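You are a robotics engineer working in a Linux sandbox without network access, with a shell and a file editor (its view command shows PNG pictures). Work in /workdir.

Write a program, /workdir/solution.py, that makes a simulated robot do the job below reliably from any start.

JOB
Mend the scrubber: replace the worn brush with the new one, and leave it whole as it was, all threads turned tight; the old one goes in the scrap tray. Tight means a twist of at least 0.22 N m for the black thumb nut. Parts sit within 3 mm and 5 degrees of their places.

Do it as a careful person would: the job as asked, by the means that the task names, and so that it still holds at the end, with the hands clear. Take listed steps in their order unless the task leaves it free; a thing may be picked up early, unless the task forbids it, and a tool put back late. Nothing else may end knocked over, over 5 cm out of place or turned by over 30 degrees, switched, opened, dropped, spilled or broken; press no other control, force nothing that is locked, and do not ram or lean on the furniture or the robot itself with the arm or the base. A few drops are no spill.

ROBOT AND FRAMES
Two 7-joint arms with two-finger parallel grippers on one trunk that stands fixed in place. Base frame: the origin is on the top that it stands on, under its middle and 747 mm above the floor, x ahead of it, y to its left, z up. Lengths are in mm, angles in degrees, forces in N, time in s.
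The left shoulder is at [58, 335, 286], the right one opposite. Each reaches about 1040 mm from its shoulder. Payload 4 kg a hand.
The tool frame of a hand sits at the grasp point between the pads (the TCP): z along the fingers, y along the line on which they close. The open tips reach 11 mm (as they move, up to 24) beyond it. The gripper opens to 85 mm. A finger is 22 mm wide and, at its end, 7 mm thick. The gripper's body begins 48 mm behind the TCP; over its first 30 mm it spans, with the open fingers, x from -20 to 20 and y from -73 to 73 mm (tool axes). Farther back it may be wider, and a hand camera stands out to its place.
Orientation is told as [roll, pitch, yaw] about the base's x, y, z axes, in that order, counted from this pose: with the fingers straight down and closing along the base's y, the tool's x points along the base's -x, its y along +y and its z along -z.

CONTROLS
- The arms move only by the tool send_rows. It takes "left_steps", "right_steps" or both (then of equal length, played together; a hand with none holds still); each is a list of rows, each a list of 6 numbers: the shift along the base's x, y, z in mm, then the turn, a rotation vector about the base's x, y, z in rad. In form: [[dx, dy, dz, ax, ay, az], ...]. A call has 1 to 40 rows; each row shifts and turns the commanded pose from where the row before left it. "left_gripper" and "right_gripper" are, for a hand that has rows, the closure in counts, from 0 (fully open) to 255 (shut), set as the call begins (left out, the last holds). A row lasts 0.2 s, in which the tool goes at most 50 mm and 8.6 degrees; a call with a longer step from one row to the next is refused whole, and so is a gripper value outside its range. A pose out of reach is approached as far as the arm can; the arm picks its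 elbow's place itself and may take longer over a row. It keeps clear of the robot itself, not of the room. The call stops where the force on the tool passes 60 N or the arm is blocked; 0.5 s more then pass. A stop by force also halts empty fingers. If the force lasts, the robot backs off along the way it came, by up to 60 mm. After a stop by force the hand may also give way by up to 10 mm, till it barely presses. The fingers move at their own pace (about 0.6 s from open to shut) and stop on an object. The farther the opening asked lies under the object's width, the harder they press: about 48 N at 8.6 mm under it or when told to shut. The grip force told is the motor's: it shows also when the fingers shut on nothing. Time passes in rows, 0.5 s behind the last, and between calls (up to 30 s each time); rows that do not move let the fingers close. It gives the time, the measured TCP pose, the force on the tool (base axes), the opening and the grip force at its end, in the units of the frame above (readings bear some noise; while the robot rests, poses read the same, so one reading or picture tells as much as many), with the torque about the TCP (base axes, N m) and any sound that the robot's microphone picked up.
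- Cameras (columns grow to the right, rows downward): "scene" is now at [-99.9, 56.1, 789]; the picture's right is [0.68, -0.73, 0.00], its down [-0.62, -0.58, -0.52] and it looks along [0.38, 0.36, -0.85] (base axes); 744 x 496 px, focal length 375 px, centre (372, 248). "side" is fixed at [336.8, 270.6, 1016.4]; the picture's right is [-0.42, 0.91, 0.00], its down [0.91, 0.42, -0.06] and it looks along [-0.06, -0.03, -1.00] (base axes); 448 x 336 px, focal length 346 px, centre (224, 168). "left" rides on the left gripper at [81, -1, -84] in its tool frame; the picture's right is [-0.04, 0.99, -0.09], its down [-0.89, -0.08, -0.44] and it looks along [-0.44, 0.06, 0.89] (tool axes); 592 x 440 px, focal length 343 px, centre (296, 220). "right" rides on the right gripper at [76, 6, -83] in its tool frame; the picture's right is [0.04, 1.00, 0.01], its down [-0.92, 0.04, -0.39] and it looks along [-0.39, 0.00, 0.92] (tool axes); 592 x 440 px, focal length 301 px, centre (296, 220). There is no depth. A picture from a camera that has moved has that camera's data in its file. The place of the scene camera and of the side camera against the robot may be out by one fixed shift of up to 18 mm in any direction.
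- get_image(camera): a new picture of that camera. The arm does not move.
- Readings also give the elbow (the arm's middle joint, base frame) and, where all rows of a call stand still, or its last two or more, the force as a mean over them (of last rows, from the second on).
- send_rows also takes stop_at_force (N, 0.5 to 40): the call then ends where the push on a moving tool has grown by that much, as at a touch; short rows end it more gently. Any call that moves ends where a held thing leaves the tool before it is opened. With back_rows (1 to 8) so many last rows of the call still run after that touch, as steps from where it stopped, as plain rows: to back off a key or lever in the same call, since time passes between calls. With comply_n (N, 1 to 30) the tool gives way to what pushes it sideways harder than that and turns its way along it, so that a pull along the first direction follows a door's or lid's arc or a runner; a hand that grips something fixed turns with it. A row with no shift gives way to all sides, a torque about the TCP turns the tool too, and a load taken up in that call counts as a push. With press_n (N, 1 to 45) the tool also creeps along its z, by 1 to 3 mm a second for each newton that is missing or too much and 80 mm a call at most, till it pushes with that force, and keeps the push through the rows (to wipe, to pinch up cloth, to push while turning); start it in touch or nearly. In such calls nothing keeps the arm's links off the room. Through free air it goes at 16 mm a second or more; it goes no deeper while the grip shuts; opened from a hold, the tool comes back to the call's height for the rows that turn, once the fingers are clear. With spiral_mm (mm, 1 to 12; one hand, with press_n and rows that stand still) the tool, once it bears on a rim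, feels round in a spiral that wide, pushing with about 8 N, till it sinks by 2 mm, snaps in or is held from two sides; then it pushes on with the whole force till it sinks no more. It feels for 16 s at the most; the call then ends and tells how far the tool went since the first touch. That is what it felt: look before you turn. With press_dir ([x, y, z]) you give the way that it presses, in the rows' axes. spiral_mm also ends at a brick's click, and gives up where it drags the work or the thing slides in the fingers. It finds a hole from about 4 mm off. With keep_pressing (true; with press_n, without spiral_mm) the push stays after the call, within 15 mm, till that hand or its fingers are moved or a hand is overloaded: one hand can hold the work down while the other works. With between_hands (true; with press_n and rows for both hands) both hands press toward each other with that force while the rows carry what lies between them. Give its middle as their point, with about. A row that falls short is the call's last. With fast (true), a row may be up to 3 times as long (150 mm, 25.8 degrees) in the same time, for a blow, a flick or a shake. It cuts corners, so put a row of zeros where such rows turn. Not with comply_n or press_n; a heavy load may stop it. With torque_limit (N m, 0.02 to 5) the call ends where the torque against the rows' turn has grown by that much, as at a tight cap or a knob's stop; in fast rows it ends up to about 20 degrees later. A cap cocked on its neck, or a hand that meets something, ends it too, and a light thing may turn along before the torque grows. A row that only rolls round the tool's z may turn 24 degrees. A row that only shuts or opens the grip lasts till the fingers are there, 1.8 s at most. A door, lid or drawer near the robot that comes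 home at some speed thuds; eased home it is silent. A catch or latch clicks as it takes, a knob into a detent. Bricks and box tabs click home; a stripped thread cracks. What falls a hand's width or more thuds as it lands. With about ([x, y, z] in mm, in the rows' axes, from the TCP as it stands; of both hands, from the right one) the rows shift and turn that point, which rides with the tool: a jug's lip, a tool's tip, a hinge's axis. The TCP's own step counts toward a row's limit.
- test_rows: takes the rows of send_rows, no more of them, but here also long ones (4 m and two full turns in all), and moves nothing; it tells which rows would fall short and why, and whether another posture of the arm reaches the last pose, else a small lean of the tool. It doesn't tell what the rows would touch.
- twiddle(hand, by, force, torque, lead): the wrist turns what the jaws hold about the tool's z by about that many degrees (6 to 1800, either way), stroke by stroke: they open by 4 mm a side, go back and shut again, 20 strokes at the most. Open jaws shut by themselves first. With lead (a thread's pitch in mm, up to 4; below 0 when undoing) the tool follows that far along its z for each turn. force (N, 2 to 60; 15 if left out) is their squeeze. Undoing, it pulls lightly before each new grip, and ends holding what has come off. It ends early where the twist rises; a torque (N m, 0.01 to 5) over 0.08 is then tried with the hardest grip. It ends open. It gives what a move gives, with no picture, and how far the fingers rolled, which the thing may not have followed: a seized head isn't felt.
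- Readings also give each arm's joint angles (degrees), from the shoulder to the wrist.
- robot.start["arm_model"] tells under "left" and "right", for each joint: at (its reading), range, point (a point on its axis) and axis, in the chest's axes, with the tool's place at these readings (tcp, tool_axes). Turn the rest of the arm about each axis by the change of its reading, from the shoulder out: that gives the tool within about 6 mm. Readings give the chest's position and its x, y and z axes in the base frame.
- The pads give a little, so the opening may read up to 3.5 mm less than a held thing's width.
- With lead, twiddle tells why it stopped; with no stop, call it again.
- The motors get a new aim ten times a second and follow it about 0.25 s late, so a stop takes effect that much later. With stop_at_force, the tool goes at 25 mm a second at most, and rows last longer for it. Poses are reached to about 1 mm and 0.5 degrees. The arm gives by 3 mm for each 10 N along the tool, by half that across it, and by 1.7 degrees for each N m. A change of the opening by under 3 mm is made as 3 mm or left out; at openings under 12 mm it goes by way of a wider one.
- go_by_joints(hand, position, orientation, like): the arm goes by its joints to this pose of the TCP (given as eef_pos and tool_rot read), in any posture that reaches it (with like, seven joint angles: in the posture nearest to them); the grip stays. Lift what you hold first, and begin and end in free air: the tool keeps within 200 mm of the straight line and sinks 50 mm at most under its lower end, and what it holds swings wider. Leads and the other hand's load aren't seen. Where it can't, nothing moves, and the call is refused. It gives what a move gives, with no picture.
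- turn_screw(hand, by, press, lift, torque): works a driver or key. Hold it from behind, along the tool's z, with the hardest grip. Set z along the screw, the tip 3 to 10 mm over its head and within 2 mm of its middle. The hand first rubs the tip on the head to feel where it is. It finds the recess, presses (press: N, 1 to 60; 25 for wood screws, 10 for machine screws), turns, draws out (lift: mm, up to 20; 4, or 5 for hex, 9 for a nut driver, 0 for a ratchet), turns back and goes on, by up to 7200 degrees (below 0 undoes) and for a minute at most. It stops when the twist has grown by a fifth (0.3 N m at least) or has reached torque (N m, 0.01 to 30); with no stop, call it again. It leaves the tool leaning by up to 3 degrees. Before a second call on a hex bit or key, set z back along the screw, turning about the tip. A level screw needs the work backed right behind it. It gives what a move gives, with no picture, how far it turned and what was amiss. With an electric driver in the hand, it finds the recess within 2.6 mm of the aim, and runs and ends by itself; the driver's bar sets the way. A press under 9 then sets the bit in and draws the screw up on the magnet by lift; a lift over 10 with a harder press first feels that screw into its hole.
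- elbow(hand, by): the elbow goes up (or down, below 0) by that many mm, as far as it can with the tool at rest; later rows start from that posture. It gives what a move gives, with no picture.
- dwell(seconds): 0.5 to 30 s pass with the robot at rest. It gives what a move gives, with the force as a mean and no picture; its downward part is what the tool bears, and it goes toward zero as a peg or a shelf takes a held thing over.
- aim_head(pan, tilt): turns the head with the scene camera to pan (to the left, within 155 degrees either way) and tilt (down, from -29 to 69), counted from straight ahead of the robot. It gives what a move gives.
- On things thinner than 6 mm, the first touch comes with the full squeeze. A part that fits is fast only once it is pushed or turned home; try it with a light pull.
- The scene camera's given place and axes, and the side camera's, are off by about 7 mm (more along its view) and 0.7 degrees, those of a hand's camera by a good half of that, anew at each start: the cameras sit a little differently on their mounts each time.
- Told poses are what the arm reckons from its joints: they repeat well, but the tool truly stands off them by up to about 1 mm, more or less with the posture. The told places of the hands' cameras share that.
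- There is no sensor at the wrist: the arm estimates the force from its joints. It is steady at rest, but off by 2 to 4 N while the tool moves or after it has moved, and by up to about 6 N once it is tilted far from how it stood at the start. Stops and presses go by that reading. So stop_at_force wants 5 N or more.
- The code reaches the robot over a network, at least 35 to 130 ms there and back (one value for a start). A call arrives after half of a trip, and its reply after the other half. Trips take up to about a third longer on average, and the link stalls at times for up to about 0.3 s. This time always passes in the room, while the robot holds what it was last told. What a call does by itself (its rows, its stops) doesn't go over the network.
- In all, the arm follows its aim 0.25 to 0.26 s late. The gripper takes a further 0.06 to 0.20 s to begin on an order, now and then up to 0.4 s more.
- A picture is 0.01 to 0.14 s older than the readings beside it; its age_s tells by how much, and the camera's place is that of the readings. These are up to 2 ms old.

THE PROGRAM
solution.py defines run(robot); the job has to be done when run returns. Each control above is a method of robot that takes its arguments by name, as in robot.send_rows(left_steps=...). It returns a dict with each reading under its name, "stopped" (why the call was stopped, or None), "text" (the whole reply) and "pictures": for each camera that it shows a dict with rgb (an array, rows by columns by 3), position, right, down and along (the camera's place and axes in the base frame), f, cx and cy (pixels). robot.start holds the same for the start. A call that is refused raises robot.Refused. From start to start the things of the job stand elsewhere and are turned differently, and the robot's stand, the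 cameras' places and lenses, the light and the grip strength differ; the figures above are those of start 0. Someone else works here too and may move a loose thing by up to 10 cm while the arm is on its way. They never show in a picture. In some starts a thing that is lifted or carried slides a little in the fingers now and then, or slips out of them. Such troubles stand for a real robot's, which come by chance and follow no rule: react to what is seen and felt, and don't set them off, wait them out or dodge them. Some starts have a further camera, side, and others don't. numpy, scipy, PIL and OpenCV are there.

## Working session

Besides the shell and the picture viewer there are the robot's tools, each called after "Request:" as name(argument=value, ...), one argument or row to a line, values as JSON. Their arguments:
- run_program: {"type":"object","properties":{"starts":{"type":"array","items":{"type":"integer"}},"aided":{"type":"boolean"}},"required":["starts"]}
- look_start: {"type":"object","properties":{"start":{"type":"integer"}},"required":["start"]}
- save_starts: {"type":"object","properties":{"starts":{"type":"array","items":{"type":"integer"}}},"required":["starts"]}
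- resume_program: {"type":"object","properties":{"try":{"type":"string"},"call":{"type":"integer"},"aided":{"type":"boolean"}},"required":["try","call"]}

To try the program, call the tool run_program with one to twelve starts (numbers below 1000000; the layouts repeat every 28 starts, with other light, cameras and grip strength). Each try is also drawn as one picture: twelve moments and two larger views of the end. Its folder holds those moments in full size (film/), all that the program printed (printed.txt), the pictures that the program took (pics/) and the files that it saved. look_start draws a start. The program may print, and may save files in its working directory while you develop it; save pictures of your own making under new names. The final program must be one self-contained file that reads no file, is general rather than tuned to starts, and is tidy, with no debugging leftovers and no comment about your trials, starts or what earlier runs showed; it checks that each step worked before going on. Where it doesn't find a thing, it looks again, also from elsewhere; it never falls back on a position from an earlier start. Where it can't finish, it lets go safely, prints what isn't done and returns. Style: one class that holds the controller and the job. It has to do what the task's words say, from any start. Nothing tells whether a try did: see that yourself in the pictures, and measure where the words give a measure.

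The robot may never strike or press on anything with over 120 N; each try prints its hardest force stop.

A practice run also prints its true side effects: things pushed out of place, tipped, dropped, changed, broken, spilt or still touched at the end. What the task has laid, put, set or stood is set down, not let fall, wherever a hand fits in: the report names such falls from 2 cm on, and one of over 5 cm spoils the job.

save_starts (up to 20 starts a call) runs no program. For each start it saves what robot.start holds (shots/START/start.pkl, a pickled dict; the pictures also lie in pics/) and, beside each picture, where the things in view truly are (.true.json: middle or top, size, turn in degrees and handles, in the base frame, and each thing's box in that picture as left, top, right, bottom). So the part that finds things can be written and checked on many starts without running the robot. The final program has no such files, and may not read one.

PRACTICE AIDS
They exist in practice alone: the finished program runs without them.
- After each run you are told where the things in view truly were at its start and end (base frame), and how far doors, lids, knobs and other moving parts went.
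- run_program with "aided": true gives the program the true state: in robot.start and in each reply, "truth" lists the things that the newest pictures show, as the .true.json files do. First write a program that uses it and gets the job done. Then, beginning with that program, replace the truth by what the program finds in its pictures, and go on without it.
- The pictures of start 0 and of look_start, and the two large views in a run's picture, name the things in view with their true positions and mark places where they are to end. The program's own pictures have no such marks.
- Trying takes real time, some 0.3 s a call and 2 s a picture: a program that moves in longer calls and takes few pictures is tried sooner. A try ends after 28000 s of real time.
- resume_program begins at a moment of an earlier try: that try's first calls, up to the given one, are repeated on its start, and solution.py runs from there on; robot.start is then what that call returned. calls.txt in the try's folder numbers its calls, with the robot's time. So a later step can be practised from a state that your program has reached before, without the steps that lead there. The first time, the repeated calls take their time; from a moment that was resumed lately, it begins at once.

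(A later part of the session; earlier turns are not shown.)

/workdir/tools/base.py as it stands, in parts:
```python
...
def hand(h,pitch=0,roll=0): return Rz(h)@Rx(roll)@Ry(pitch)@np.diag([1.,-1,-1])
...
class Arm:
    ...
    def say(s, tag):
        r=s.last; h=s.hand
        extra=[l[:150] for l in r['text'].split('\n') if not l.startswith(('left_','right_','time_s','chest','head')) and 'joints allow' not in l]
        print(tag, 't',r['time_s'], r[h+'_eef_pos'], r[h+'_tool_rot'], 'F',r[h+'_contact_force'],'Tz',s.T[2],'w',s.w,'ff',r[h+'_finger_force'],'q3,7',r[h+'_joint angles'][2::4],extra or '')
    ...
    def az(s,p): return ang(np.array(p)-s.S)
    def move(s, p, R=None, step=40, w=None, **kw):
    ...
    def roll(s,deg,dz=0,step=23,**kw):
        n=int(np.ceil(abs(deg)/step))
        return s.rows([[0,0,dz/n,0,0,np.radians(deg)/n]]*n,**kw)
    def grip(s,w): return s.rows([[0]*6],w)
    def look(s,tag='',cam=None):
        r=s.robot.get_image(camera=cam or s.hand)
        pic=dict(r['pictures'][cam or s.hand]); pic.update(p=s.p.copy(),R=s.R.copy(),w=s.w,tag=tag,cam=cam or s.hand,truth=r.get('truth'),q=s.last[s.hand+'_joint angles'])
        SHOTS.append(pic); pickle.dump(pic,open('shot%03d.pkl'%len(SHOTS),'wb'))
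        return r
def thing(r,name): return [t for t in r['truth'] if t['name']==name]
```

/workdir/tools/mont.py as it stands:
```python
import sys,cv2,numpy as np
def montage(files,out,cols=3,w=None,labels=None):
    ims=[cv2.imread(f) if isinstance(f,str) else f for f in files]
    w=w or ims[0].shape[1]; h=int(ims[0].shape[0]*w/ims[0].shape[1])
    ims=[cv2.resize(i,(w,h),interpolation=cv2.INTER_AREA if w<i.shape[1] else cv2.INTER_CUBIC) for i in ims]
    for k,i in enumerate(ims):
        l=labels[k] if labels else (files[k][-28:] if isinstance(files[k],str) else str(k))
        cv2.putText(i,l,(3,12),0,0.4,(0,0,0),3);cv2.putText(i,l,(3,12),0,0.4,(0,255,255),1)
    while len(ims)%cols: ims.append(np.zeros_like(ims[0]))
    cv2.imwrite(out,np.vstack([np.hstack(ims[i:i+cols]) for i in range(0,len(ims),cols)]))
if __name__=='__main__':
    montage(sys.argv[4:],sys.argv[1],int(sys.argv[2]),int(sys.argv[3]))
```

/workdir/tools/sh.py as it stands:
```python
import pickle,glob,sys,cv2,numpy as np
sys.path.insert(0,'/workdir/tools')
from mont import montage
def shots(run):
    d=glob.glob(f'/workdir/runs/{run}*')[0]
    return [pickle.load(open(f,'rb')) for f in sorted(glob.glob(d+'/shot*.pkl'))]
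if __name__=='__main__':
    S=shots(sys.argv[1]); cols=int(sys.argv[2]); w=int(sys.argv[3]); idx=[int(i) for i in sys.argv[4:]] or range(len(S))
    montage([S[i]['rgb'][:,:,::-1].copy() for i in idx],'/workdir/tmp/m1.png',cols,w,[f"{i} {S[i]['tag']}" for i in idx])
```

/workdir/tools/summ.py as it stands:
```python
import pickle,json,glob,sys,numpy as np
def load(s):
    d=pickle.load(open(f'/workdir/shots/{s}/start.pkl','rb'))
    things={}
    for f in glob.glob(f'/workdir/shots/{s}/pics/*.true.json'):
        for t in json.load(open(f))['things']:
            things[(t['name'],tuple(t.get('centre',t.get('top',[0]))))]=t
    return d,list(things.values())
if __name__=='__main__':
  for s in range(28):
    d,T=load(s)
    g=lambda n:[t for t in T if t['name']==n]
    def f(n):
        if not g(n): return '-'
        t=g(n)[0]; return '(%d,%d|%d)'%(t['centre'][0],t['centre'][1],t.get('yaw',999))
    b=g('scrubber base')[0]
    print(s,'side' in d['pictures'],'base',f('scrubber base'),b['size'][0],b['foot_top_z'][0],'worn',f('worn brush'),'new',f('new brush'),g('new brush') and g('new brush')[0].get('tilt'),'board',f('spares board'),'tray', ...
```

```bash
cd /workdir; cat $(ls -d runs/* | tail -1)/log.txt | sed 's/: the force on the tool changed.*//' | cut -c1-420
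```

```text
off 3 t 132.0 [589.1, -286.9, 108.0] [0.2, 0.1, -85.5] F [0.0, 0.9, 1.3] Tz -0.11 w 28.4 ff 54.9 q3,7 [-59.7, 53.1] ["stopped in row 8 (right hand)
  press t 133.3 [589.6, -286.8, 108.0] [0.3, 0.0, -85.5] F [-1.9, 0.2, 8.1] Tz -0.12 w 28.4 ff 54.5 q3,7 [-59.7, 53.1] 
  up t 134.5 [589.4, -286.9, 110.0] [0.3, 0.1, -85.5] F [0.1, 1.2, -0.4] Tz -0.18 w 28.4 ff 54.6 q3,7 [-59.7, 53.2] 
off 2 t 137.2 [588.5, -286.9, 107.9] [-0.4, -0.1, -85.5] F [-0.4, 1.1, 0.9] Tz 0.07 w 28.4 ff 54.8 q3,7 [-59.4, 53.5] ["stopped in row 7 (right hand)
  press t 138.6 [589.2, -287.0, 107.8] [-0.4, -0.1, -85.5] F [-1.6, 0.5, 7.5] Tz 0.04 w 28.4 ff 55.3 q3,7 [-59.3, 53.5] 
  up t 139.7 [587.8, -286.9, 108.7] [0.3, 0.1, -85.0] F [-0.1, 1.6, -0.2] Tz -0.01 w 28.4 ff 54.7 q3,7 [-59.5, 53.7] 
off 1 t 142.8 [587.8, -287.6, 107.9] [0.0, 0.0, -85.4] F [-0.8, 0.7, -0.5] Tz -0.06 w 28.4 ff 54.6 q3,7 [-59.1, 53.5] ["stopped in row 8 (right hand)
  press t 144.1 [588.4, -287.3, 107.8] [0.1, 0.0, -85.4] F [-2.8, 0.2, 8.2] Tz -0.04 w 28.4 ff 55.0 q3,7 [-59.0, 53.5] 
  up t 145.3 [587.8, -287.3, 108.9] [0.0, 0.0, -85.4] F [-0.2, 1.0, 0.5] Tz -0.03 w 28.4 ff 54.9 q3,7 [-59.0, 53.6] 
off 0 t 148.2 [586.1, -286.8, 103.9] [-0.1, 0.0, -85.4] F [-1.0, -0.4, 0.7] Tz 0.09 w 28.1 ff 54.9 q3,7 [-58.7, 53.3] ["stopped in row 7 (right hand)
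  press t 149.5 [586.1, -286.8, 103.8] [-0.2, 0.1, -85.4] F [-3.0, -1.1, 8.0] Tz 0.1 w 28.1 ff 54.6 q3,7 [-58.6, 53.4] 
  up t 150.7 [586.1, -286.8, 103.8] [-0.3, 0.1, -85.4] F [0.7, -0.4, -2.6] Tz 0.1 w 28.1 ff 54.4 q3,7 [-58.6, 53.6] 
spiral t 161.7 [585.6, -286.1, 103.8] [-0.1, -0.8, -85.1] F [0.3, 0.4, -0.4] Tz 0.02 w 28.1 ff 54.5 q3,7 [-57.1, 53.5] ['the right tool went since the first touch: [-3.3, 1.6, -4.2]', 'stopped in row 3 (right hand): it sank and bears again, or is held from two sides; the commanded pose is now the measured one']
['head pan, tilt: [-28.4, 50.8]', 'stopped in row 3 (right hand): it sank and bears again, or is held from two sides; the commanded pose is now the measured one']
     [586.0, -287.0, 83.0] -38.0 0 [590.0, -392.0, 34.0] -59.0
turn t 167.1 [585.9, -287.4, 103.0] [0.1, -0.6, 94.9] F [-0.4, -0.6, 5.7] Tz 0.03 w 28.1 ff 54.4 q3,7 [-9.3, -94.8] 
     [586.0, -287.0, 82.0] 142.0 0 [590.0, -392.0, 34.0] -59.0
pull t 168.8 [585.9, -287.3, 103.0] [0.2, -0.5, 94.9] F [2.7, -0.9, -2.0] Tz 0.06 w 28.1 ff 55.3 q3,7 [-9.1, -94.9] 
turn -0.05 t 179.5 [585.7, -287.4, 101.8] [0.1, -0.6, 94.7] F [2.7, -1.9, 0.9] Tz 0.03 w 28.1 ff 55.2 q3,7 [-9.3, -95.1] 
turn -0.03 t 189.0 [585.7, -287.4, 100.3] [0.0, -0.6, 94.5] F [2.7, -1.2, 1.4] Tz 0.07 w 28.1 ff 54.8 q3,7 [-9.6, -95.6] 
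turn -0.09 t 200.2 [585.5, -287.5, 99.1] [-0.2, -0.6, 94.4] F [1.3, -2.2, 2.6] Tz 0.12 w 28.1 ff 55.1 q3,7 [-9.6, -95.6] 
turn 0.06 t 209.8 [585.5, -286.7, 96.9] [-0.1, -0.6, 94.7] F [-0.6, 1.9, 2.6] Tz 0.02 w 28.1 ff 55.0 q3,7 [-10.3, -96.0] 
turn 0.05 t 219.1 [585.5, -287.0, 95.3] [0.1, -0.8, 94.4] F [-0.5, -0.8, 2.4] Tz 0.03 w 28.1 ff 54.7 q3,7 [-10.2, -96.0] 
turn -0.13 t 231.3 [585.6, -287.5, 94.6] [0.1, -0.6, 94.4] F [2.3, 0.1, 3.1] Tz -0.03 w 28.1 ff 55.1 q3,7 [-9.4, -95.6] 
turn -0.11 t 243.0 [585.4, -287.3, 92.5] [-0.1, -0.5, 94.4] F [1.0, -1.3, 1.8] Tz 0.13 w 28.1 ff 54.5 q3,7 [-10.9, -96.8] 
turn 0.01 t 252.6 [585.6, -287.2, 91.2] [-0.1, -0.4, 94.8] F [2.0, -0.9, 1.7] Tz 0.14 w 28.1 ff 54.7 q3,7 [-10.2, -96.2] 
turn -0.01 t 263.7 [585.7, -286.6, 91.0] [-0.1, -0.4, 94.8] F [-2.0, 2.1, 6.8] Tz 0.12 w 27.5 ff 55.0 q3,7 [-10.4, -96.4] 
turn 0.01 t 273.2 [586.3, -286.8, 90.9] [-0.1, -0.5, 167.4] F [0.3, 2.0, 1.6] Tz 0.05 w 27.5 ff 54.7 q3,7 [-29.3, -36.5] ['stopped in row 11 (right hand): the torque grew by the amount asked; the commanded pose is now the measured one']
stopped in row 11 (right hand): the torque grew by the amount asked; the commanded pose is now the measured one
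     [585.0, -287.0, 76.0] -148.0 0 [590.0, -392.0, 34.0] -59.0
regrip t 278.1 [585.5, -286.9, 91.3] [-0.1, -0.1, -115.3] F [-2.6, 1.9, 1.5] Tz 0.09 w 28.9 ff 55.0 q3,7 [-47.1, 28.9] 
     [585.0, -287.0, 76.0] -148.0 0 [590.0, -392.0, 34.0] -59.0
-119.3 -0.08 [-4.1  2.4  0.7]
-123.1 -0.1 [-3.6  2.5  1.2]
-127.1 0.02 [-2.9  1.4 -0.2]
     [585.0, -287.0, 76.0] -160.0 0 [590.0, -392.0, 34.0] -59.0
-131.1 -0.02 [-3.5  3.1  1. ]
-135.2 -0.09 [-3.7  2.7  2.2]
-139.0 -0.15 [-3.9  2.3  1. ]
     [585.0, -287.0, 76.0] -172.0 0 [590.0, -392.0, 34.0] -59.0
-143.0 -0.05 [-3.5  2.4  1.1]
-147.1 -0.07 [-4.   2.2  1.7]
-151.2 0.01 [-2.4  2.7  0.7]
     [585.0, -287.0, 76.0] 176.0 0 [590.0, -392.0, 34.0] -59.0
-155.0 0.03 [-3.3  1.4  0.3]
-159.0 -0.01 [-3.7  1.4  0.1]
-163.1 -0.05 [-4.1  1.9  1.6]
     [585.0, -287.0, 76.0] 164.0 0 [590.0, -392.0, 34.0] -59.0
end t 288.3 [585.4, -286.8, 91.1] [-0.2, -0.2, -163.1] F [-4.1, 1.9, 1.6] Tz -0.05 w 28.9 ff 55.0 q3,7 [-36.0, -11.7] 
```

```bash
cd /workdir; tail -4 runs/007*/calls.txt; cat tools/base.py > solution.py; cat >> solution.py <<'E'
def run(robot):
    sys.stdout=open('log.txt','w',buffering=1)
    a=Arm(robot,'right'); Z=np.array([0,0,1.])
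    n=np.array([585.5,-287.0,0]); az=a.az(n)
    def truth(tag):
        r=a.look(tag)
        nz=min(thing(r,'black thumb nut'),key=lambda t:np.linalg.norm(t['centre']-n)); b=thing(r,'scrubber base')[0]; print('    ',nz['centre'],nz['yaw'],nz['tilt'],b['centre'],b['yaw'])
    for k in range(4):
        a.grip(38); a.move(n+95*Z,hand(az+90)); a.move(n+95*Z,hand(az+90)); a.grip(0); t0=a.T[2]
        a.roll(-180,-0.6,step=6,torque_limit=0.35); a.say('turn %.2f'%t0); truth('t')
        if a.last['stopped']: break
    a.grip(38); a.move(n+95*Z,hand(az+60)); a.grip(0); a.say('regrip'); truth('t')
    print('undo')
    for k in range(8):
        a.roll(5); print(a.rot[2],a.T[2],a.F)
    a.roll(30); truth('t')
    for k in range(40):
        a.roll(-5); print(a.rot[2],a.T[2],a.F,[l for l in a.last['text'].split('\n') if 'sound' in l or 'heard' in l or 'crack' in l] or '')
        if k%5==4: truth('t')
    a.say('end')
E
```

```text
150 287.5 s send_rows
151 288.3 s send_rows
152 288.4 s test_rows
153 288.5 s get_image
```

Request:
resume_program(
  try="007_start1",
  call=151,
  aided=true,
)

```text
start 1: the program ran to its end; ended at 342 s after 68 calls; force stops 0; side effects: scrub nut1 is still touched; picture: runs/008_start1/film.png
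truly, at the start (base frame, mm): scrubber base middle [590.0, -392.0, 34.0], turned -59.0 degrees; new brush middle [754.0, -635.0, 28.0], turned -54.0 degrees; clamp bar middle [543.0, -312.0, 62.0], turned -59.0 degrees; side brush middle [631.0, -460.0, 30.0], turned 121.0 degrees; clamp bar middle [638.0, -471.0, 62.0], turned 121.0 degrees; black thumb nut middle [500.0, -338.0, 76.0], turned -59.0 degrees; black thumb nut middle [586.0, -287.0, 77.0], turned -127.0 degrees; black thumb nut middle [595.0, -497.0, 76.0], turned -59.0 degrees; black thumb nut middle [681.0, -446.0, 76.0], turned -59.0 degrees; worn brush middle [547.0, -318.0, 30.0], turned -59.0 degrees; scrub scrap top [330.0, -299.0, -5.0], turned -38.0 degrees; boot scrubber leaflet middle [735.0, -201.0, 119.0], turned -36.0 degrees; scrap tray middle [330.0, -299.0, 7.0], turned -38.0 degrees
truly, at the end (base frame, mm): scrubber base middle [590.0, -392.0, 34.0], turned -59.0 degrees; new brush middle [754.0, -635.0, 28.0], turned -54.0 degrees; clamp bar middle [543.0, -312.0, 62.0], turned -59.0 degrees; side brush middle [631.0, -460.0, 30.0], turned 121.0 degrees; clamp bar middle [637.0, -471.0, 62.0], turned 121.0 degrees; black thumb nut middle [500.0, -338.0, 76.0], turned -59.0 degrees; black thumb nut middle [586.0, -287.0, 76.0], turned 67.0 degrees; black thumb nut middle [594.0, -497.0, 76.0], turned -59.0 degrees; black thumb nut middle [680.0, -445.0, 76.0], turned -59.0 degrees; worn brush middle [546.0, -318.0, 30.0], turned -59.0 degrees; scrub scrap top [330.0, -299.0, -5.0], turned -38.0 degrees; boot scrubber leaflet middle [735.0, -201.0, 119.0], turned -36.0 degrees; scrap tray middle [330.0, -299.0, 7.0], turned -38.0 degrees; spares board middle [776.0, -670.0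, -5.0], turned -50.0 degrees
```

```bash
cd /workdir; cat $(ls -d runs/* | tail -1)/log.txt | sed 's/: the force on the tool changed.*//' | cut -c1-250
```

```text
turn -0.01 t 297.2 [585.2, -286.7, 94.6] [0.0, 0.0, -157.9] F [-0.3, 1.3, 0.5] Tz 0.1 w 28.1 ff 54.9 q3,7 [-37.1, -7.2] ['stopped in row 13 (right hand): the torque grew by the amount asked; the commanded pose is now the measured one']
     [585.0, -287.0, 76.0] 95.0 0 [590.0, -392.0, 34.0] -59.0
regrip t 301.3 [585.1, -287.2, 94.6] [0.1, 0.0, -114.9] F [0.3, 1.6, 0.0] Tz -0.21 w 28.9 ff 54.2 q3,7 [-47.5, 29.2] 
     [585.0, -287.0, 76.0] 95.0 0 [590.0, -392.0, 34.0] -59.0
undo
-110.5 0.14 [-1.2  1.1  0.1]
-105.3 -0.14 [0.6 2.  1.3]
-100.4 0.04 [-2.6  2.3  2.2]
-95.3 -0.08 [2.3 0.9 0.9]
-90.1 -0.09 [-0.8  1.4  2.4]
-85.1 -0.12 [-0.5  0.3  1.6]
-80.3 -0.03 [-0.1  1.6  0.8]
-75.3 0.03 [-1.   0.8  0.8]
     [585.0, -287.0, 76.0] 165.0 0 [590.0, -392.0, 34.0] -59.0
-50.2 0.04 [0.2 2.  0.6] 
-55.2 0.03 [3.1 3.1 0.7] 
-60.0 -0.01 [0.4 2.4 1.2] 
-65.0 -0.15 [-0.4  0.   0.3] 
-70.3 -0.03 [-1.5  1.3  0.1] 
     [585.0, -287.0, 76.0] 139.0 0 [590.0, -392.0, 34.0] -59.0
-75.1 -0.04 [-0.8  1.4  1.2] 
-80.0 -0.01 [0.1 2.1 0.8] 
-85.2 -0.07 [-1.4  1.3  1.2] 
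-90.1 -0.04 [0.2 1.1 1.5] 
-94.9 -0.01 [-2.6  2.7  0.5] 
     [585.0, -287.0, 76.0] 115.0 0 [590.0, -392.0, 34.0] -59.0
-100.0 -0.02 [-0.7  0.3  0.5] 
-104.9 0.21 [0.1 1.3 1. ] 
-109.7 0.24 [ 0.2 -0.4  2.7] 
-114.5 0.31 [-1.1  0.4  2.6] 
-119.9 0.25 [ 0.1 -0.5  0.7] 
     [585.0, -287.0, 76.0] 91.0 0 [590.0, -392.0, 34.0] -59.0
-124.2 0.52 [-0.6  0.9  0.3] 
-129.5 0.43 [0.2 0.4 0.6] 
-134.6 0.16 [-0.6  0.7  1.5] 
-139.0 0.48 [0.8 0.3 0.9] 
-144.0 0.57 [ 0.4  1.9 -0.2] 
     [585.0, -287.0, 76.0] 82.0 0 [590.0, -392.0, 34.0] -59.0
-148.9 0.7 [ 0.9  0.7 -0.5] 
-153.9 0.69 [0.2 0.6 1.1] 
-158.5 0.81 [-2.4  2.4  1. ] 
-163.7 0.56 [-1.5  2.2  1.9] 
-169.4 0.64 [-2.3  2.2  0.4] 
     [586.0, -287.0, 76.0] 70.0 0 [590.0, -392.0, 34.0] -59.0
-174.4 0.39 [-2.1  3.3  0.2] 
-179.6 0.14 [-0.6  0.5  0.9] 
175.8 0.41 [-2.2  2.  -0.3] 
171.2 0.71 [-0.6  2.1  0.6] 
166.0 0.59 [-1.7  4.9  0.3] 
     [586.0, -287.0, 76.0] 69.0 0 [590.0, -392.0, 34.0] -59.0
161.1 0.52 [-0.5  4.4  1.1] 
155.7 0.37 [1.1 4.9 1.1] 
150.4 0.2 [ 0.8  3.2 -0.1] 
145.3 0.28 [-1.1  4.2  0.5] 
140.9 0.57 [1.7 3.1 0.7] 
     [586.0, -287.0, 76.0] 68.0 0 [590.0, -392.0, 34.0] -59.0
136.3 0.74 [ 1.4  3.7 -0.1] 
131.3 0.6 [3.4 5.  0.5] 
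125.7 0.43 [1.  3.4 0.4] 
120.3 0.34 [2.1 2.4 0.5] 
115.4 0.22 [1.8 2.3 1.9] 
     [586.0, -287.0, 76.0] 67.0 0 [590.0, -392.0, 34.0] -59.0
end t 341.8 [585.6, -286.7, 95.0] [-0.2, 0.1, 115.4] F [1.8, 2.3, 1.9] Tz 0.22 w 28.4 ff 55.0 q3,7 [-35.2, -92.9] 
```

```bash
cd /workdir
cat > tools/zoom.py <<'E'
import sys; sys.path.insert(0,'tools')
from sh import *
A=shots('005');B=shots('006')
def crop(p,x,y,r=55): return cv2.resize(cv2.getRectSubPix((255*(p['rgb'][:,:,::-1]/255.)**0.6).astype('uint8'),(2*r,2*r),(x,y)),(440,440),interpolation=cv2.INTER_CUBIC)
k=592/480;j=592/640
montage([crop(A[11],236*k,268*k),crop(A[11],50*k,200*k),crop(A[4],258*k,72*k,35),crop(A[12],244*k,165*k,35),crop(B[2],135*j,175*j),crop(B[2],292*j,250*j),crop(A[22],244*k,154*k),crop(B[4],300*j,210*j)],'tmp/m1.png',4)
E
python3 tools/zoom.py
```

```text
(no output)
```

View /workdir/tmp/m1.png

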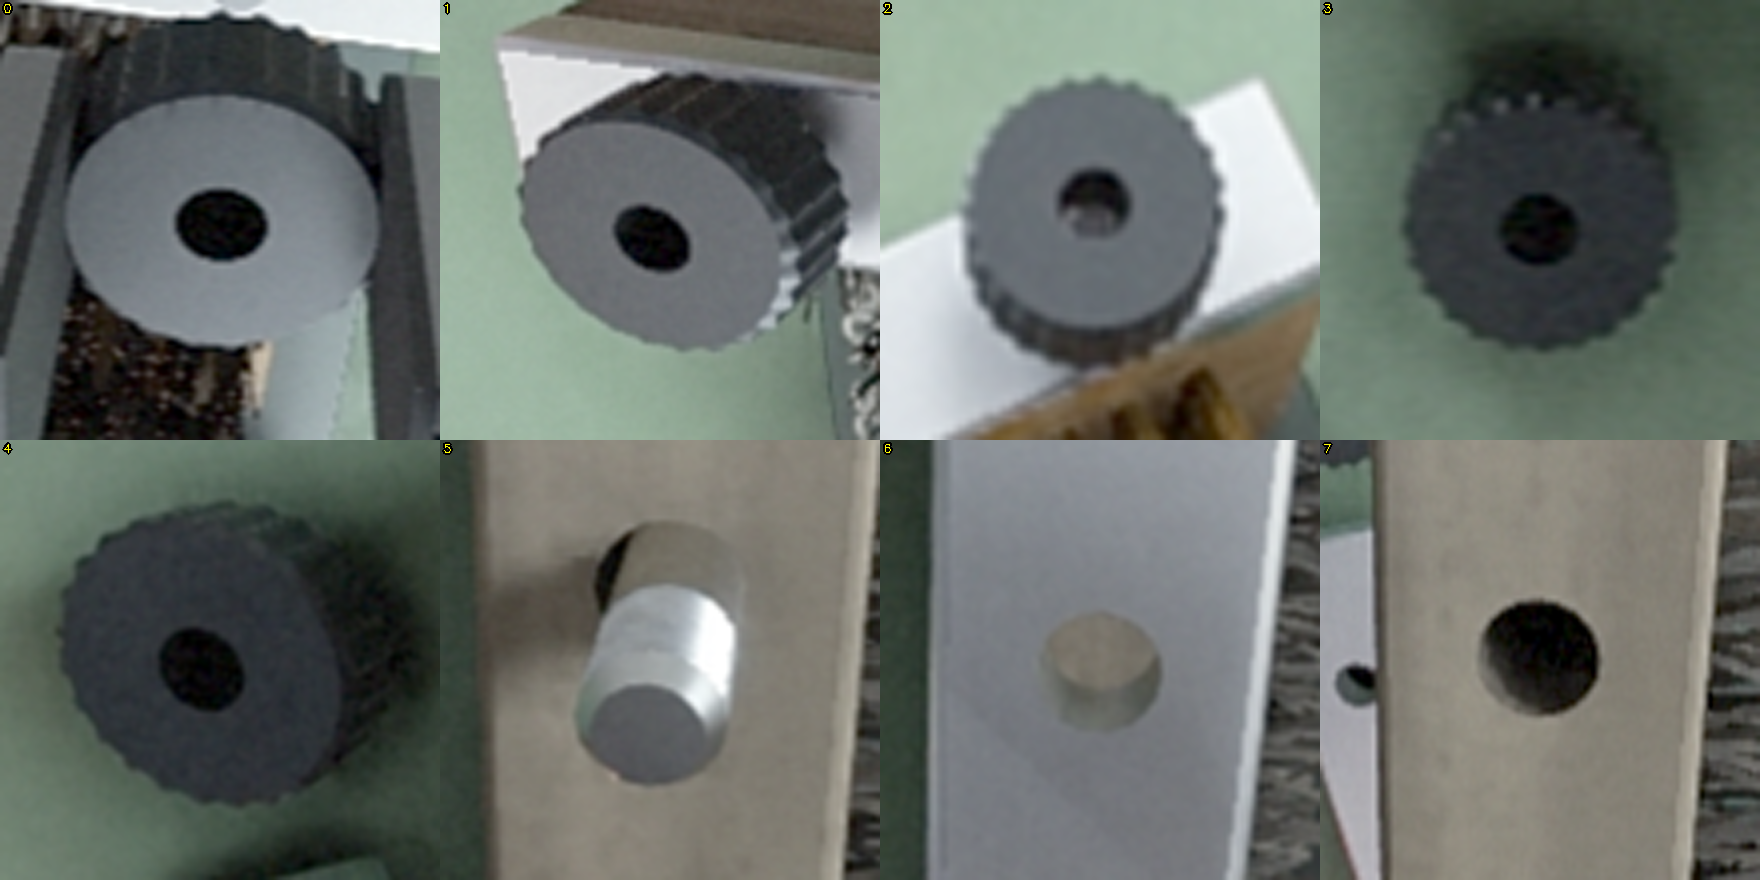

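```bash
cd /workdir; cat > tools/dims.py <<'E'
import sys; sys.path.insert(0,'tools')
from summ import *
from collections import defaultdict
D=defaultdict(list)
for s in range(28):
    d,T=load(s); g=lambda n:[t for t in T if t['name']==n]
    b=g('scrubber base')[0]; k=(b['size'][0]+b['size'][1])/420; z0=b['foot_top_z'][0]
    w=np.array(g('worn brush')[0]['centre'][:2])
    nuts=sorted(g('black thumb nut'),key=lambda t:np.linalg.norm(t['centre'][:2]-w)); P=np.array([n['centre'][:2] for n in nuts])
    D['along'].append(np.linalg.norm(P[0]-P[1])/k);D['along'].append(np.linalg.norm(P[2]-P[3])/k); D['across'].append(np.linalg.norm(P[0]+P[1]-P[2]-P[3])/2/k)
    for n,t in (('base',b),('nut',nuts[2]),('bar',g('clamp bar')[0]),('worn',g('worn brush')[0]),('new',g('new brush')[0])):
        D[n+' size'].append(np.array(t['size'])/k); D[n+' z'].append((np.array(t['foot_top_z'])-z0)/k)
    D['board'].append(g('new brush')[0]['foot_top_z'][0]-z0)
    D['newdist'].append(np.linalg.norm(np.array(g('new brush')[0]['centre'][:2])-b['centre'][:2]))
    if g('scrap tray'): D['tray'].append(g('scrap tray')[0]['size']); D['traydist'].append(np.linalg.norm(np.array(g('scrap tray')[0]['centre'][:2])-b['centre'][:2]))
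np.set_printoptions(precision=2,suppress=True)
for k,v in D.items(): print(k,np.mean(v,0),np.min(v,0),np.max(v,0))
E
python3 tools/dims.py
cat > tools/proto1.py <<'E'
import sys,time; sys.path.insert(0,'tools')
from summ import *; import cv2
def flat(p,img,c,yaw,half,step):
    t=np.arange(-half,half+.1,step,dtype='f'); a=np.radians(yaw)
    ex=np.array([np.cos(a),np.sin(a),0]);ey=np.array([-ex[1],ex[0],0])
    K=np.array([[p['f'],0,p['cx']-.5],[0,p['f'],p['cy']-.5],[0,0,1]]); R=np.array([p['right'],p['down'],p['along']])
    H=K@R@np.column_stack([ex*step,ey*step,c-half*(ex+ey)-p['position']])
    return cv2.warpPerspective(img,H,(len(t),len(t)),flags=cv2.INTER_LINEAR|cv2.WARP_INVERSE_MAP,borderMode=cv2.BORDER_REPLICATE),ex,ey
def tmpl(s,step):
    x,y=np.meshgrid(np.arange(-7,8)*step/s,np.arange(-27,28)*step/s)
    return x,y
def find(p):
    L=np.log(p['rgb'].astype('f').min(2)+15); L=L+np.random.rand(*L.shape).astype('f')*0.02
    c=np.array([450,0,75.]); out=[]
    for s in (0.93,1,1.07):
        step=3*s
        x,y=np.meshgrid(np.arange(-7,8)*3.,np.arange(-27,28)*3.)
        T=np.clip((13-abs(x))/3+.5,0,1)*np.clip((np.hypot(x,abs(y)-52)-15)/3+.5,0,1); T=cv2.GaussianBlur(T.astype('f'),(0,0),0.8)
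        for yaw in range(0,180,6):
            half=300*step
            I,ex,ey=flat(p,L,c,yaw,half,step)
            Tn=T-T.mean(); Tn/=np.linalg.norm(Tn)*np.sqrt(T.size)
            m=cv2.blur(I,T.shape[::-1]); v=cv2.blur(I*I,T.shape[::-1])-m*m
            n=cv2.filter2D(I,-1,Tn)/np.sqrt(v+0.03)
            n=cv2.dilate(n,np.ones((3,3)))
            mid=cv2.blur(I,(30,40))
            sc=np.minimum(n[:,:-64],n[:,64:])+0.3*np.clip(np.minimum(m[:,:-64],m[:,64:])-mid[:,32:-32],-1,0.8)
            _,v,_,l=cv2.minMaxLoc(sc)
            out.append((v,c+ex*((l[0]+32)*step-half)+ey*(l[1]*step-half),yaw,s))
    return sorted(out,key=lambda o:-o[0])
for s in range(28):
    d,T=load(s); b=[t for t in T if t['name']=='scrubber base'][0]; o=[]
    for cam in ('scene','side'):
        t=time.time(); r=find(d['pictures'][cam]); e=[np.linalg.norm(x[1][:2]-b['centre'][:2]) for x in r]
        o.append('%s %.2f e%d dyaw %d false %.2f'%(cam,r[0][0],e[0],(r[0][2]-b['yaw']+90)%180-90,max(x[0] for x,k in zip(r,e) if k>50)))
    print(s,o,round(time.time()-t,1))
E
python3 tools/proto1.py
```

```text
along 103.9794221861201 102.95323208963286 104.79809917100411
across 192.0374608789012 191.42971794907524 192.7859048540814
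base size [239.97 180.03  90.07] [239.54 179.71  89.54] [240.29 180.46  90.51]
base z [ 0.  90.1] [ 0.   89.34] [ 0.   90.61]
nut size [30.03 30.03 17.99] [29.54 29.54 17.54] [30.51 30.51 18.48]
nut z [79.01 97.04] [78.04 96.27] [79.67 97.75]
bar size [ 26.08 163.95  10.1 ] [ 25.55 163.38   9.52] [ 26.45 164.52  10.47]
bar z [69.02 79.05] [68.51 78.04] [69.68 79.71]
worn size [ 39.92 163.95  57.93] [ 39.53 163.38  57.51] [ 40.54 164.52  58.41]
worn z [11.09 69.09] [10.27 68.51] [11.82 69.82]
new size [ 51.99 163.95  57.93] [ 51.43 163.38  57.51] [ 52.5  164.52  58.41]
new z [ 8.04 66.02] [ 7.19 64.9 ] [ 9.36 67.57]
board 8.142857142857142 7.0 9.0
newdist 302.14952677588957 253.87004549572208 358.1982691192128
tray [149.05 241.77  31.41] [140. 222.  30.] [159. 259.  34.]
traydist 279.5390956917006 221.65288177689007 310.46094762465697
0 ['scene 0.95 e22 dyaw -2 false 0.59', 'side 0.95 e12 dyaw -2 false 0.51'] 1.4
1 ['scene 0.94 e12 dyaw -1 false 0.83', 'side 0.83 e4 dyaw -1 false 0.48'] 1.5
2 ['scene 0.93 e20 dyaw 0 false 0.58', 'side 0.90 e13 dyaw 0 false 0.50'] 1.5
3 ['scene 0.95 e35 dyaw -2 false 0.65', 'side 0.93 e3 dyaw -2 false 0.51'] 1.4
4 ['scene 0.96 e14 dyaw 3 false 0.57', 'side 0.94 e6 dyaw 3 false 0.52'] 1.4
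5 ['scene 0.84 e16 dyaw 1 false 0.64', 'side 0.90 e7 dyaw 1 false 0.48'] 1.4
6 ['scene 0.96 e29 dyaw 2 false 0.62', 'side 0.95 e4 dyaw 2 false 0.63'] 1.5
7 ['scene 0.95 e12 dyaw -2 false 0.57', 'side 0.94 e4 dyaw -2 false 0.53'] 1.5
8 ['scene 0.97 e6 dyaw 1 false 0.64', 'side 0.91 e5 dyaw 1 false 0.51'] 1.4
9 ['scene 0.98 e14 dyaw -2 false 0.65', 'side 0.94 e1 dyaw -2 false 0.50'] 1.4
10 ['scene 0.58 e572 dyaw -90 false 0.58', 'side 0.89 e6 dyaw 0 false 0.48'] 1.4
11 ['scene 1.00 e14 dyaw 1 false 0.57', 'side 0.87 e11 dyaw 1 false 0.48'] 1.4
12 ['scene 0.88 e20 dyaw 2 false 0.63', 'side 0.85 e8 dyaw 2 false 0.53'] 1.4
13 ['scene 0.90 e52 dyaw -1 false 0.90', 'side 0.88 e15 dyaw -1 false 0.51'] 1.4
14 ['scene 0.92 e8 dyaw 1 false 0.54', 'side 0.95 e10 dyaw 1 false 0.48'] 1.3
15 ['scene 0.91 e25 dyaw -1 false 0.62', 'side 0.91 e14 dyaw -1 false 0.50'] 1.3
16 ['scene 0.99 e4 dyaw -1 false 0.72', 'side 0.91 e7 dyaw -1 false 0.49'] 1.3
17 ['scene 0.93 e5 dyaw -2 false 0.64', 'side 0.85 e13 dyaw -2 false 0.49'] 1.4
18 ['scene 0.80 e36 dyaw 2 false 0.63', 'side 0.87 e5 dyaw -4 false 0.60'] 1.4
19 ['scene 0.94 e13 dyaw 3 false 0.64', 'side 0.93 e3 dyaw 3 false 0.51'] 1.3
20 ['scene 0.64 e920 dyaw -48 false 0.64', 'side 0.97 e20 dyaw 0 false 0.48'] 1.3
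21 ['scene 0.94 e11 dyaw 0 false 0.70', 'side 0.94 e21 dyaw 0 false 0.52'] 1.4
22 ['scene 0.94 e8 dyaw 0 false 0.66', 'side 0.96 e3 dyaw 0 false 0.54'] 1.4
23 ['scene 0.95 e19 dyaw -1 false 0.64', 'side 0.76 e5 dyaw -1 false 0.51'] 1.3
24 ['scene 0.91 e14 dyaw 0 false 0.57', 'side 0.95 e13 dyaw 0 false 0.51'] 1.4
25 ['scene 0.86 e21 dyaw -2 false 0.63', 'side 0.89 e12 dyaw -2 false 0.51'] 1.4
26 ['scene 0.89 e8 dyaw 1 false 0.54', 'side 0.93 e14 dyaw 1 false 0.63'] 1.3
27 ['scene 0.95 e19 dyaw -1 false 0.69', 'side 0.95 e3 dyaw -1 false 0.46'] 1.3
```

```bash
cd /workdir; ls . tools runs
```

```text
.:
pics
runs
shots
solution.py
start0
tmp
tools

runs:
003_start1
004_start1
005_start1
006_start1
007_start1
008_start1

tools:
base.py
dims.py
mont.py
proto1.py
reach.py
sh.py
summ.py
top.py
zoom.py
```

```bash
cd /workdir; cat > tools/proto2.py <<'E'
import sys,time; sys.path.insert(0,'tools')
from sh import *
from scipy.optimize import least_squares
from scipy.spatial.transform import Rotation
from types import SimpleNamespace as NS
np.set_printoptions(precision=2,suppress=True,linewidth=160)
def eye(p):
    T=np.eye(4); T[:3]=np.column_stack([p['right'],p['down'],p['along'],p['position']]); return T
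def Kof(p): return np.array([[p['f'],0,p['cx']-.5],[0,p['f'],p['cy']-.5],[0,0,1]])
def apply(T,x): return np.asarray(x,float)@T[:3,:3].T+T[:3,3]
def frame(p): T=np.eye(4); T[:3,3]=p; return T
def proj(p,X,E=None):
    d=apply(np.linalg.inv(eye(p) if E is None else E),X)@Kof(p).T; return d[...,:2]/d[...,2:]
def samp(p,X): return cv2.remap(p['rgb'].astype('f'),proj(p,X).astype('f'),None,cv2.INTER_CUBIC,borderMode=cv2.BORDER_REPLICATE)
def rim(p,plane,c,r):
    a=np.linspace(0,2*np.pi,48,endpoint=False); n=np.column_stack([np.cos(a),np.sin(a),0*a])
    for span in (2.5,1.5,1.2):
        t=np.arange(-span,span+1.2,0.1); 
        prof=samp(p,apply(plane,c+n[:,None]*(r+t)[None,:,None]))
        prof=(2*prof+np.roll(prof,1,0)+np.roll(prof,-1,0))/4
        face=prof[:,t>span].mean(1); d=np.linalg.norm(prof-face[:,None],axis=2)
        level=d.max(1); over=d>=level[:,None]/2
        k=np.minimum(len(t)-1-over[:,::-1].argmax(1),len(t)-2); i=np.arange(48)
        e=t[k]+0.1*np.clip((d[i,k]-level/2)/(d[i,k]-d[i,k+1]+1e-6),0,1)
        A=np.column_stack([n[:,:2],np.ones(48)]); w0=np.minimum(level/np.median(level),1); w=w0
        for s in (1,.5,.25,.25):
            x=np.linalg.lstsq(A*w[:,None],e*w,rcond=None)[0]; res=e-A@x; w=w0/(1+(res/s)**2)
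        c=c+[x[0],x[1],0]; r=np.clip(r+x[2],2.5,7)
    return NS(at=apply(plane,c),r=r,fit=np.mean(abs(res)<0.3),face=np.median(face,0),level=np.median(level))
def holes(p,plane,half,r):
    step=0.6; t=np.arange(-half,half,step); X=np.stack(np.broadcast_arrays(t[None],t[:,None],0.),-1)
    L=np.log(np.clip(samp(p,apply(plane,X)),0,None)+10); L=cv2.GaussianBlur(L,(0,0),0.8)
    k=np.arange(-17,18)*step; d=np.hypot(k[None],k[:,None]); ring=((d>r+1.7)&(d<r+5.5)).astype('f'); disc=(d<r-.4).astype('f')
    f=lambda I,K:cv2.filter2D(I,-1,K/K.sum())
    m=f(L,ring); var=(f(L*L,ring)-m*m).sum(2); dev=(f(L*L,disc)-2*m*f(L,disc)+m*m).sum(2)
    sc=np.sqrt(np.maximum(dev,0)/(np.maximum(var,0)+0.0016))
    pk=np.argwhere((sc==cv2.dilate(sc,np.ones((15,15))))&(sc>2)); pk=sorted(pk,key=lambda q:-sc[tuple(q)])[:25]
    out=[]
    for i,j in pk:
        h=rim(p,plane,X[i,j],r); h.score=sc[i,j]; out.append(h)
    return out
if __name__=='__main__':
    A=shots('005'); s=231/240
    nuts=np.array([[500,-338,84.4],[586,-287,85.4],[595,-497,84.4],[681,-446,84.4]]); obs=[]
    for i in range(9):
        H=holes(A[i],frame([590,-392,84.4]),150,4*s); o=[]
        for h in H:
            d=np.linalg.norm(nuts[:,:2]-h.at[:2],axis=1); k=d.argmin()
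            o.append('%s sc%.1f r%.2f fit%.2f'%(k if d[k]<8 else '-',h.score,h.r,h.fit))
            if d[k]<8 and h.fit>.6: obs.append((i,k,proj(A[i],h.at)))
        print(i,o[:7])
    def M(x): T=frame(x[:3]); T[:3,:3]=Rotation.from_rotvec(x[3:6],degrees=True).as_matrix(); return T
    def res(x): return np.concatenate([proj(A[i],x[6+3*k:9+3*k],eye(A[i])@M(x))-uv for i,k,uv in obs]+[x[:3]*.05,x[3:6]*.5])
    r=least_squares(res,np.r_[np.zeros(6),nuts.ravel()]); print(r.x[:6],r.x[6:].reshape(4,3)); print(r.fun[:-6]); print(np.sqrt(np.diag(np.linalg.inv(r.jac.T@r.jac)))*r.fun.std())
    B=shots('006')
    for p,z in ((A[11],114),(A[12],8.3),(A[22],102),(B[0],.6),(B[4],147),(B[5],51),(B[2],8.3),(B[7],.6)):
        print(p['tag'],['%s sc%.1f r%.2f fit%.2f'%(h.at[:2],h.score,h.r,h.fit) for h in holes(p,frame([*p['p'][:2],z]),130,4*s) if h.fit>.5])
E
time python3 tools/proto2.py
```

```text
0 ['2 sc59.8 r3.79 fit1.00', '3 sc55.5 r3.73 fit1.00', '1 sc21.7 r4.04 fit1.00', '0 sc15.8 r4.01 fit1.00', '- sc3.5 r7.00 fit0.38', '- sc3.1 r5.97 fit0.42', '- sc2.9 r5.40 fit0.50']
1 ['2 sc57.8 r3.81 fit1.00', '3 sc56.6 r3.89 fit1.00', '0 sc32.9 r3.94 fit1.00', '1 sc25.5 r4.00 fit1.00', '- sc2.8 r4.36 fit0.35', '- sc2.4 r5.05 fit0.52', '- sc2.0 r4.26 fit0.40']
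2 ['2 sc30.4 r4.03 fit0.92', '3 sc27.4 r3.99 fit1.00', '0 sc25.6 r3.95 fit1.00', '1 sc21.6 r3.97 fit1.00', '- sc3.2 r5.91 fit0.33', '- sc2.7 r5.45 fit0.62', '- sc2.6 r6.29 fit0.42']
3 ['2 sc37.9 r3.99 fit1.00', '3 sc35.3 r3.90 fit1.00', '0 sc27.2 r3.99 fit1.00', '1 sc24.8 r3.96 fit1.00', '- sc3.0 r4.84 fit0.42', '- sc3.0 r4.63 fit0.62', '- sc2.6 r5.16 fit0.33']
4 ['2 sc47.7 r3.93 fit0.88', '3 sc38.3 r3.89 fit1.00', '1 sc25.1 r4.02 fit1.00', '- sc2.7 r4.77 fit0.56', '- sc2.2 r2.50 fit0.50', '- sc2.1 r2.50 fit0.27', '- sc2.1 r5.43 fit0.44']
5 ['2 sc44.3 r3.96 fit0.85', '3 sc41.4 r3.93 fit1.00', '0 sc24.1 r3.98 fit1.00', '1 sc21.8 r4.06 fit1.00', '- sc5.6 r4.06 fit0.33', '- sc3.5 r5.85 fit0.69', '- sc2.9 r5.21 fit0.60']
6 ['2 sc47.9 r3.92 fit0.79', '0 sc22.6 r3.99 fit1.00', '1 sc21.8 r4.04 fit0.98', '- sc3.4 r6.04 fit0.60', '- sc3.3 r7.00 fit0.25', '- sc2.8 r5.24 fit0.56', '- sc2.3 r2.50 fit0.54']
7 ['1 sc60.6 r3.97 fit1.00', '- sc2.8 r4.59 fit0.48', '- sc2.4 r5.66 fit0.58', '- sc2.3 r5.98 fit0.35', '- sc2.3 r3.52 fit0.44', '- sc2.3 r4.79 fit0.48', '- sc2.3 r4.62 fit0.33']
8 ['0 sc31.4 r4.07 fit1.00', '1 sc21.3 r4.09 fit1.00', '- sc3.8 r6.02 fit0.46', '- sc3.4 r5.47 fit0.65', '- sc2.4 r5.64 fit0.35', '- sc2.3 r4.38 fit0.46', '- sc2.2 r3.15 fit0.40']
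[ 3.95 -1.11 -0.66 -0.11 -0.29 -0.11] [[ 500.81 -338.12   84.26]
 [ 586.83 -286.93   85.3 ]
 [ 595.25 -497.16   83.99]
 [ 681.41 -445.9    84.41]]
[ 0.09  0.02  0.14  0.24  0.16  0.14 -0.19  0.07 -0.06 -0.14  0.12 -0.08 -0.19 -0.04 -0.25 -0.09  0.06  0.12 -0.18  0.02 -0.09  0.25 -0.13  0.2  -0.05 -0.07
  0.15 -0.08 -0.16 -0.18  0.01 -0.2   0.1  -0.18  0.15 -0.27  0.06 -0.36 -0.17  0.22 -0.12  0.18 -0.11  0.16 -0.05  0.3   0.36  0.09  0.32 -0.    0.47 -0.09
 -0.18  0.02 -0.04 -0.05 -0.08 -0.09]
[0.14 0.15 0.18 0.03 0.03 0.03 0.11 0.07 0.17 0.05 0.06 0.13 0.08 0.12 0.21 0.11 0.08 0.21]
heldnut ['[ 508.22 -311.67] sc34.1 r2.98 fit1.00', '[ 584.5  -290.54] sc16.7 r4.00 fit1.00', '[ 629.55 -294.87] sc6.2 r3.86 fit0.52', '[ 511.95 -296.8 ] sc2.4 r5.46 fit0.52']
parked ['[ 682.19 -101.27] sc31.8 r2.50 fit0.56', '[ 554.74 -229.22] sc13.3 r4.08 fit1.00', '[ 449.21 -256.67] sc2.3 r3.06 fit0.60']
heldbar ['[ 497.37 -336.61] sc55.3 r4.45 fit1.00', '[ 582.71 -285.13] sc4.7 r4.53 fit0.88']
parkedbar ['[ 500.17 -265.39] sc63.3 r4.36 fit1.00', '[ 434.24 -340.56] sc58.2 r4.27 fit1.00', '[ 546.86 -231.29] sc18.8 r4.25 fit1.00', '[ 481.07 -392.25] sc3.4 r4.82 fit0.96', '[ 486.96 -372.47] sc3.3 r6.29 fit0.77', '[ 553.39 -245.76] sc2.1 r3.68 fit0.52']
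wornheld ['[ 490.31 -323.88] sc48.2 r4.32 fit0.90', '[ 574.33 -272.65] sc27.3 r4.39 fit0.92', '[ 600.01 -240.34] sc3.4 r5.94 fit0.75', '[ 533.04 -359.09] sc2.9 r6.24 fit0.52', '[ 600.81 -256.54] sc2.5 r2.69 fit0.52']
tray ['[ 290.21 -334.09] sc53.1 r4.28 fit1.00', '[ 418.32 -314.67] sc48.4 r3.36 fit1.00', '[ 351.66 -255.81] sc29.0 r4.37 fit1.00']
deep ['[ 507.   -265.74] sc63.2 r4.17 fit1.00', '[ 589.71 -207.06] sc27.6 r4.08 fit1.00', '[ 546.14 -231.79] sc16.5 r4.11 fit1.00', '[ 555.74 -414.64] sc2.1 r3.99 fit0.52']
studs ['[ 498.73 -263.77] sc65.9 r4.37 fit1.00', '[ 430.11 -335.85] sc52.8 r4.32 fit1.00', '[ 588.97 -204.87] sc29.8 r4.21 fit1.00', '[ 543.64 -230.53] sc26.7 r4.17 fit1.00', '[ 562.27 -282.83] sc5.5 r5.70 fit0.65', '[ 647.89 -426.03] sc2.7 r2.50 fit0.52', '[ 571.58 -273.39] sc2.4 r4.36 fit0.73', '[ 623.35 -445.55] sc2.2 r6.28 fit0.52', '[ 512.55 -423.57] sc2.1 r5.32 fit0.52']
real	0m3.374s
user	0m3.101s
sys	0m0.287s
```

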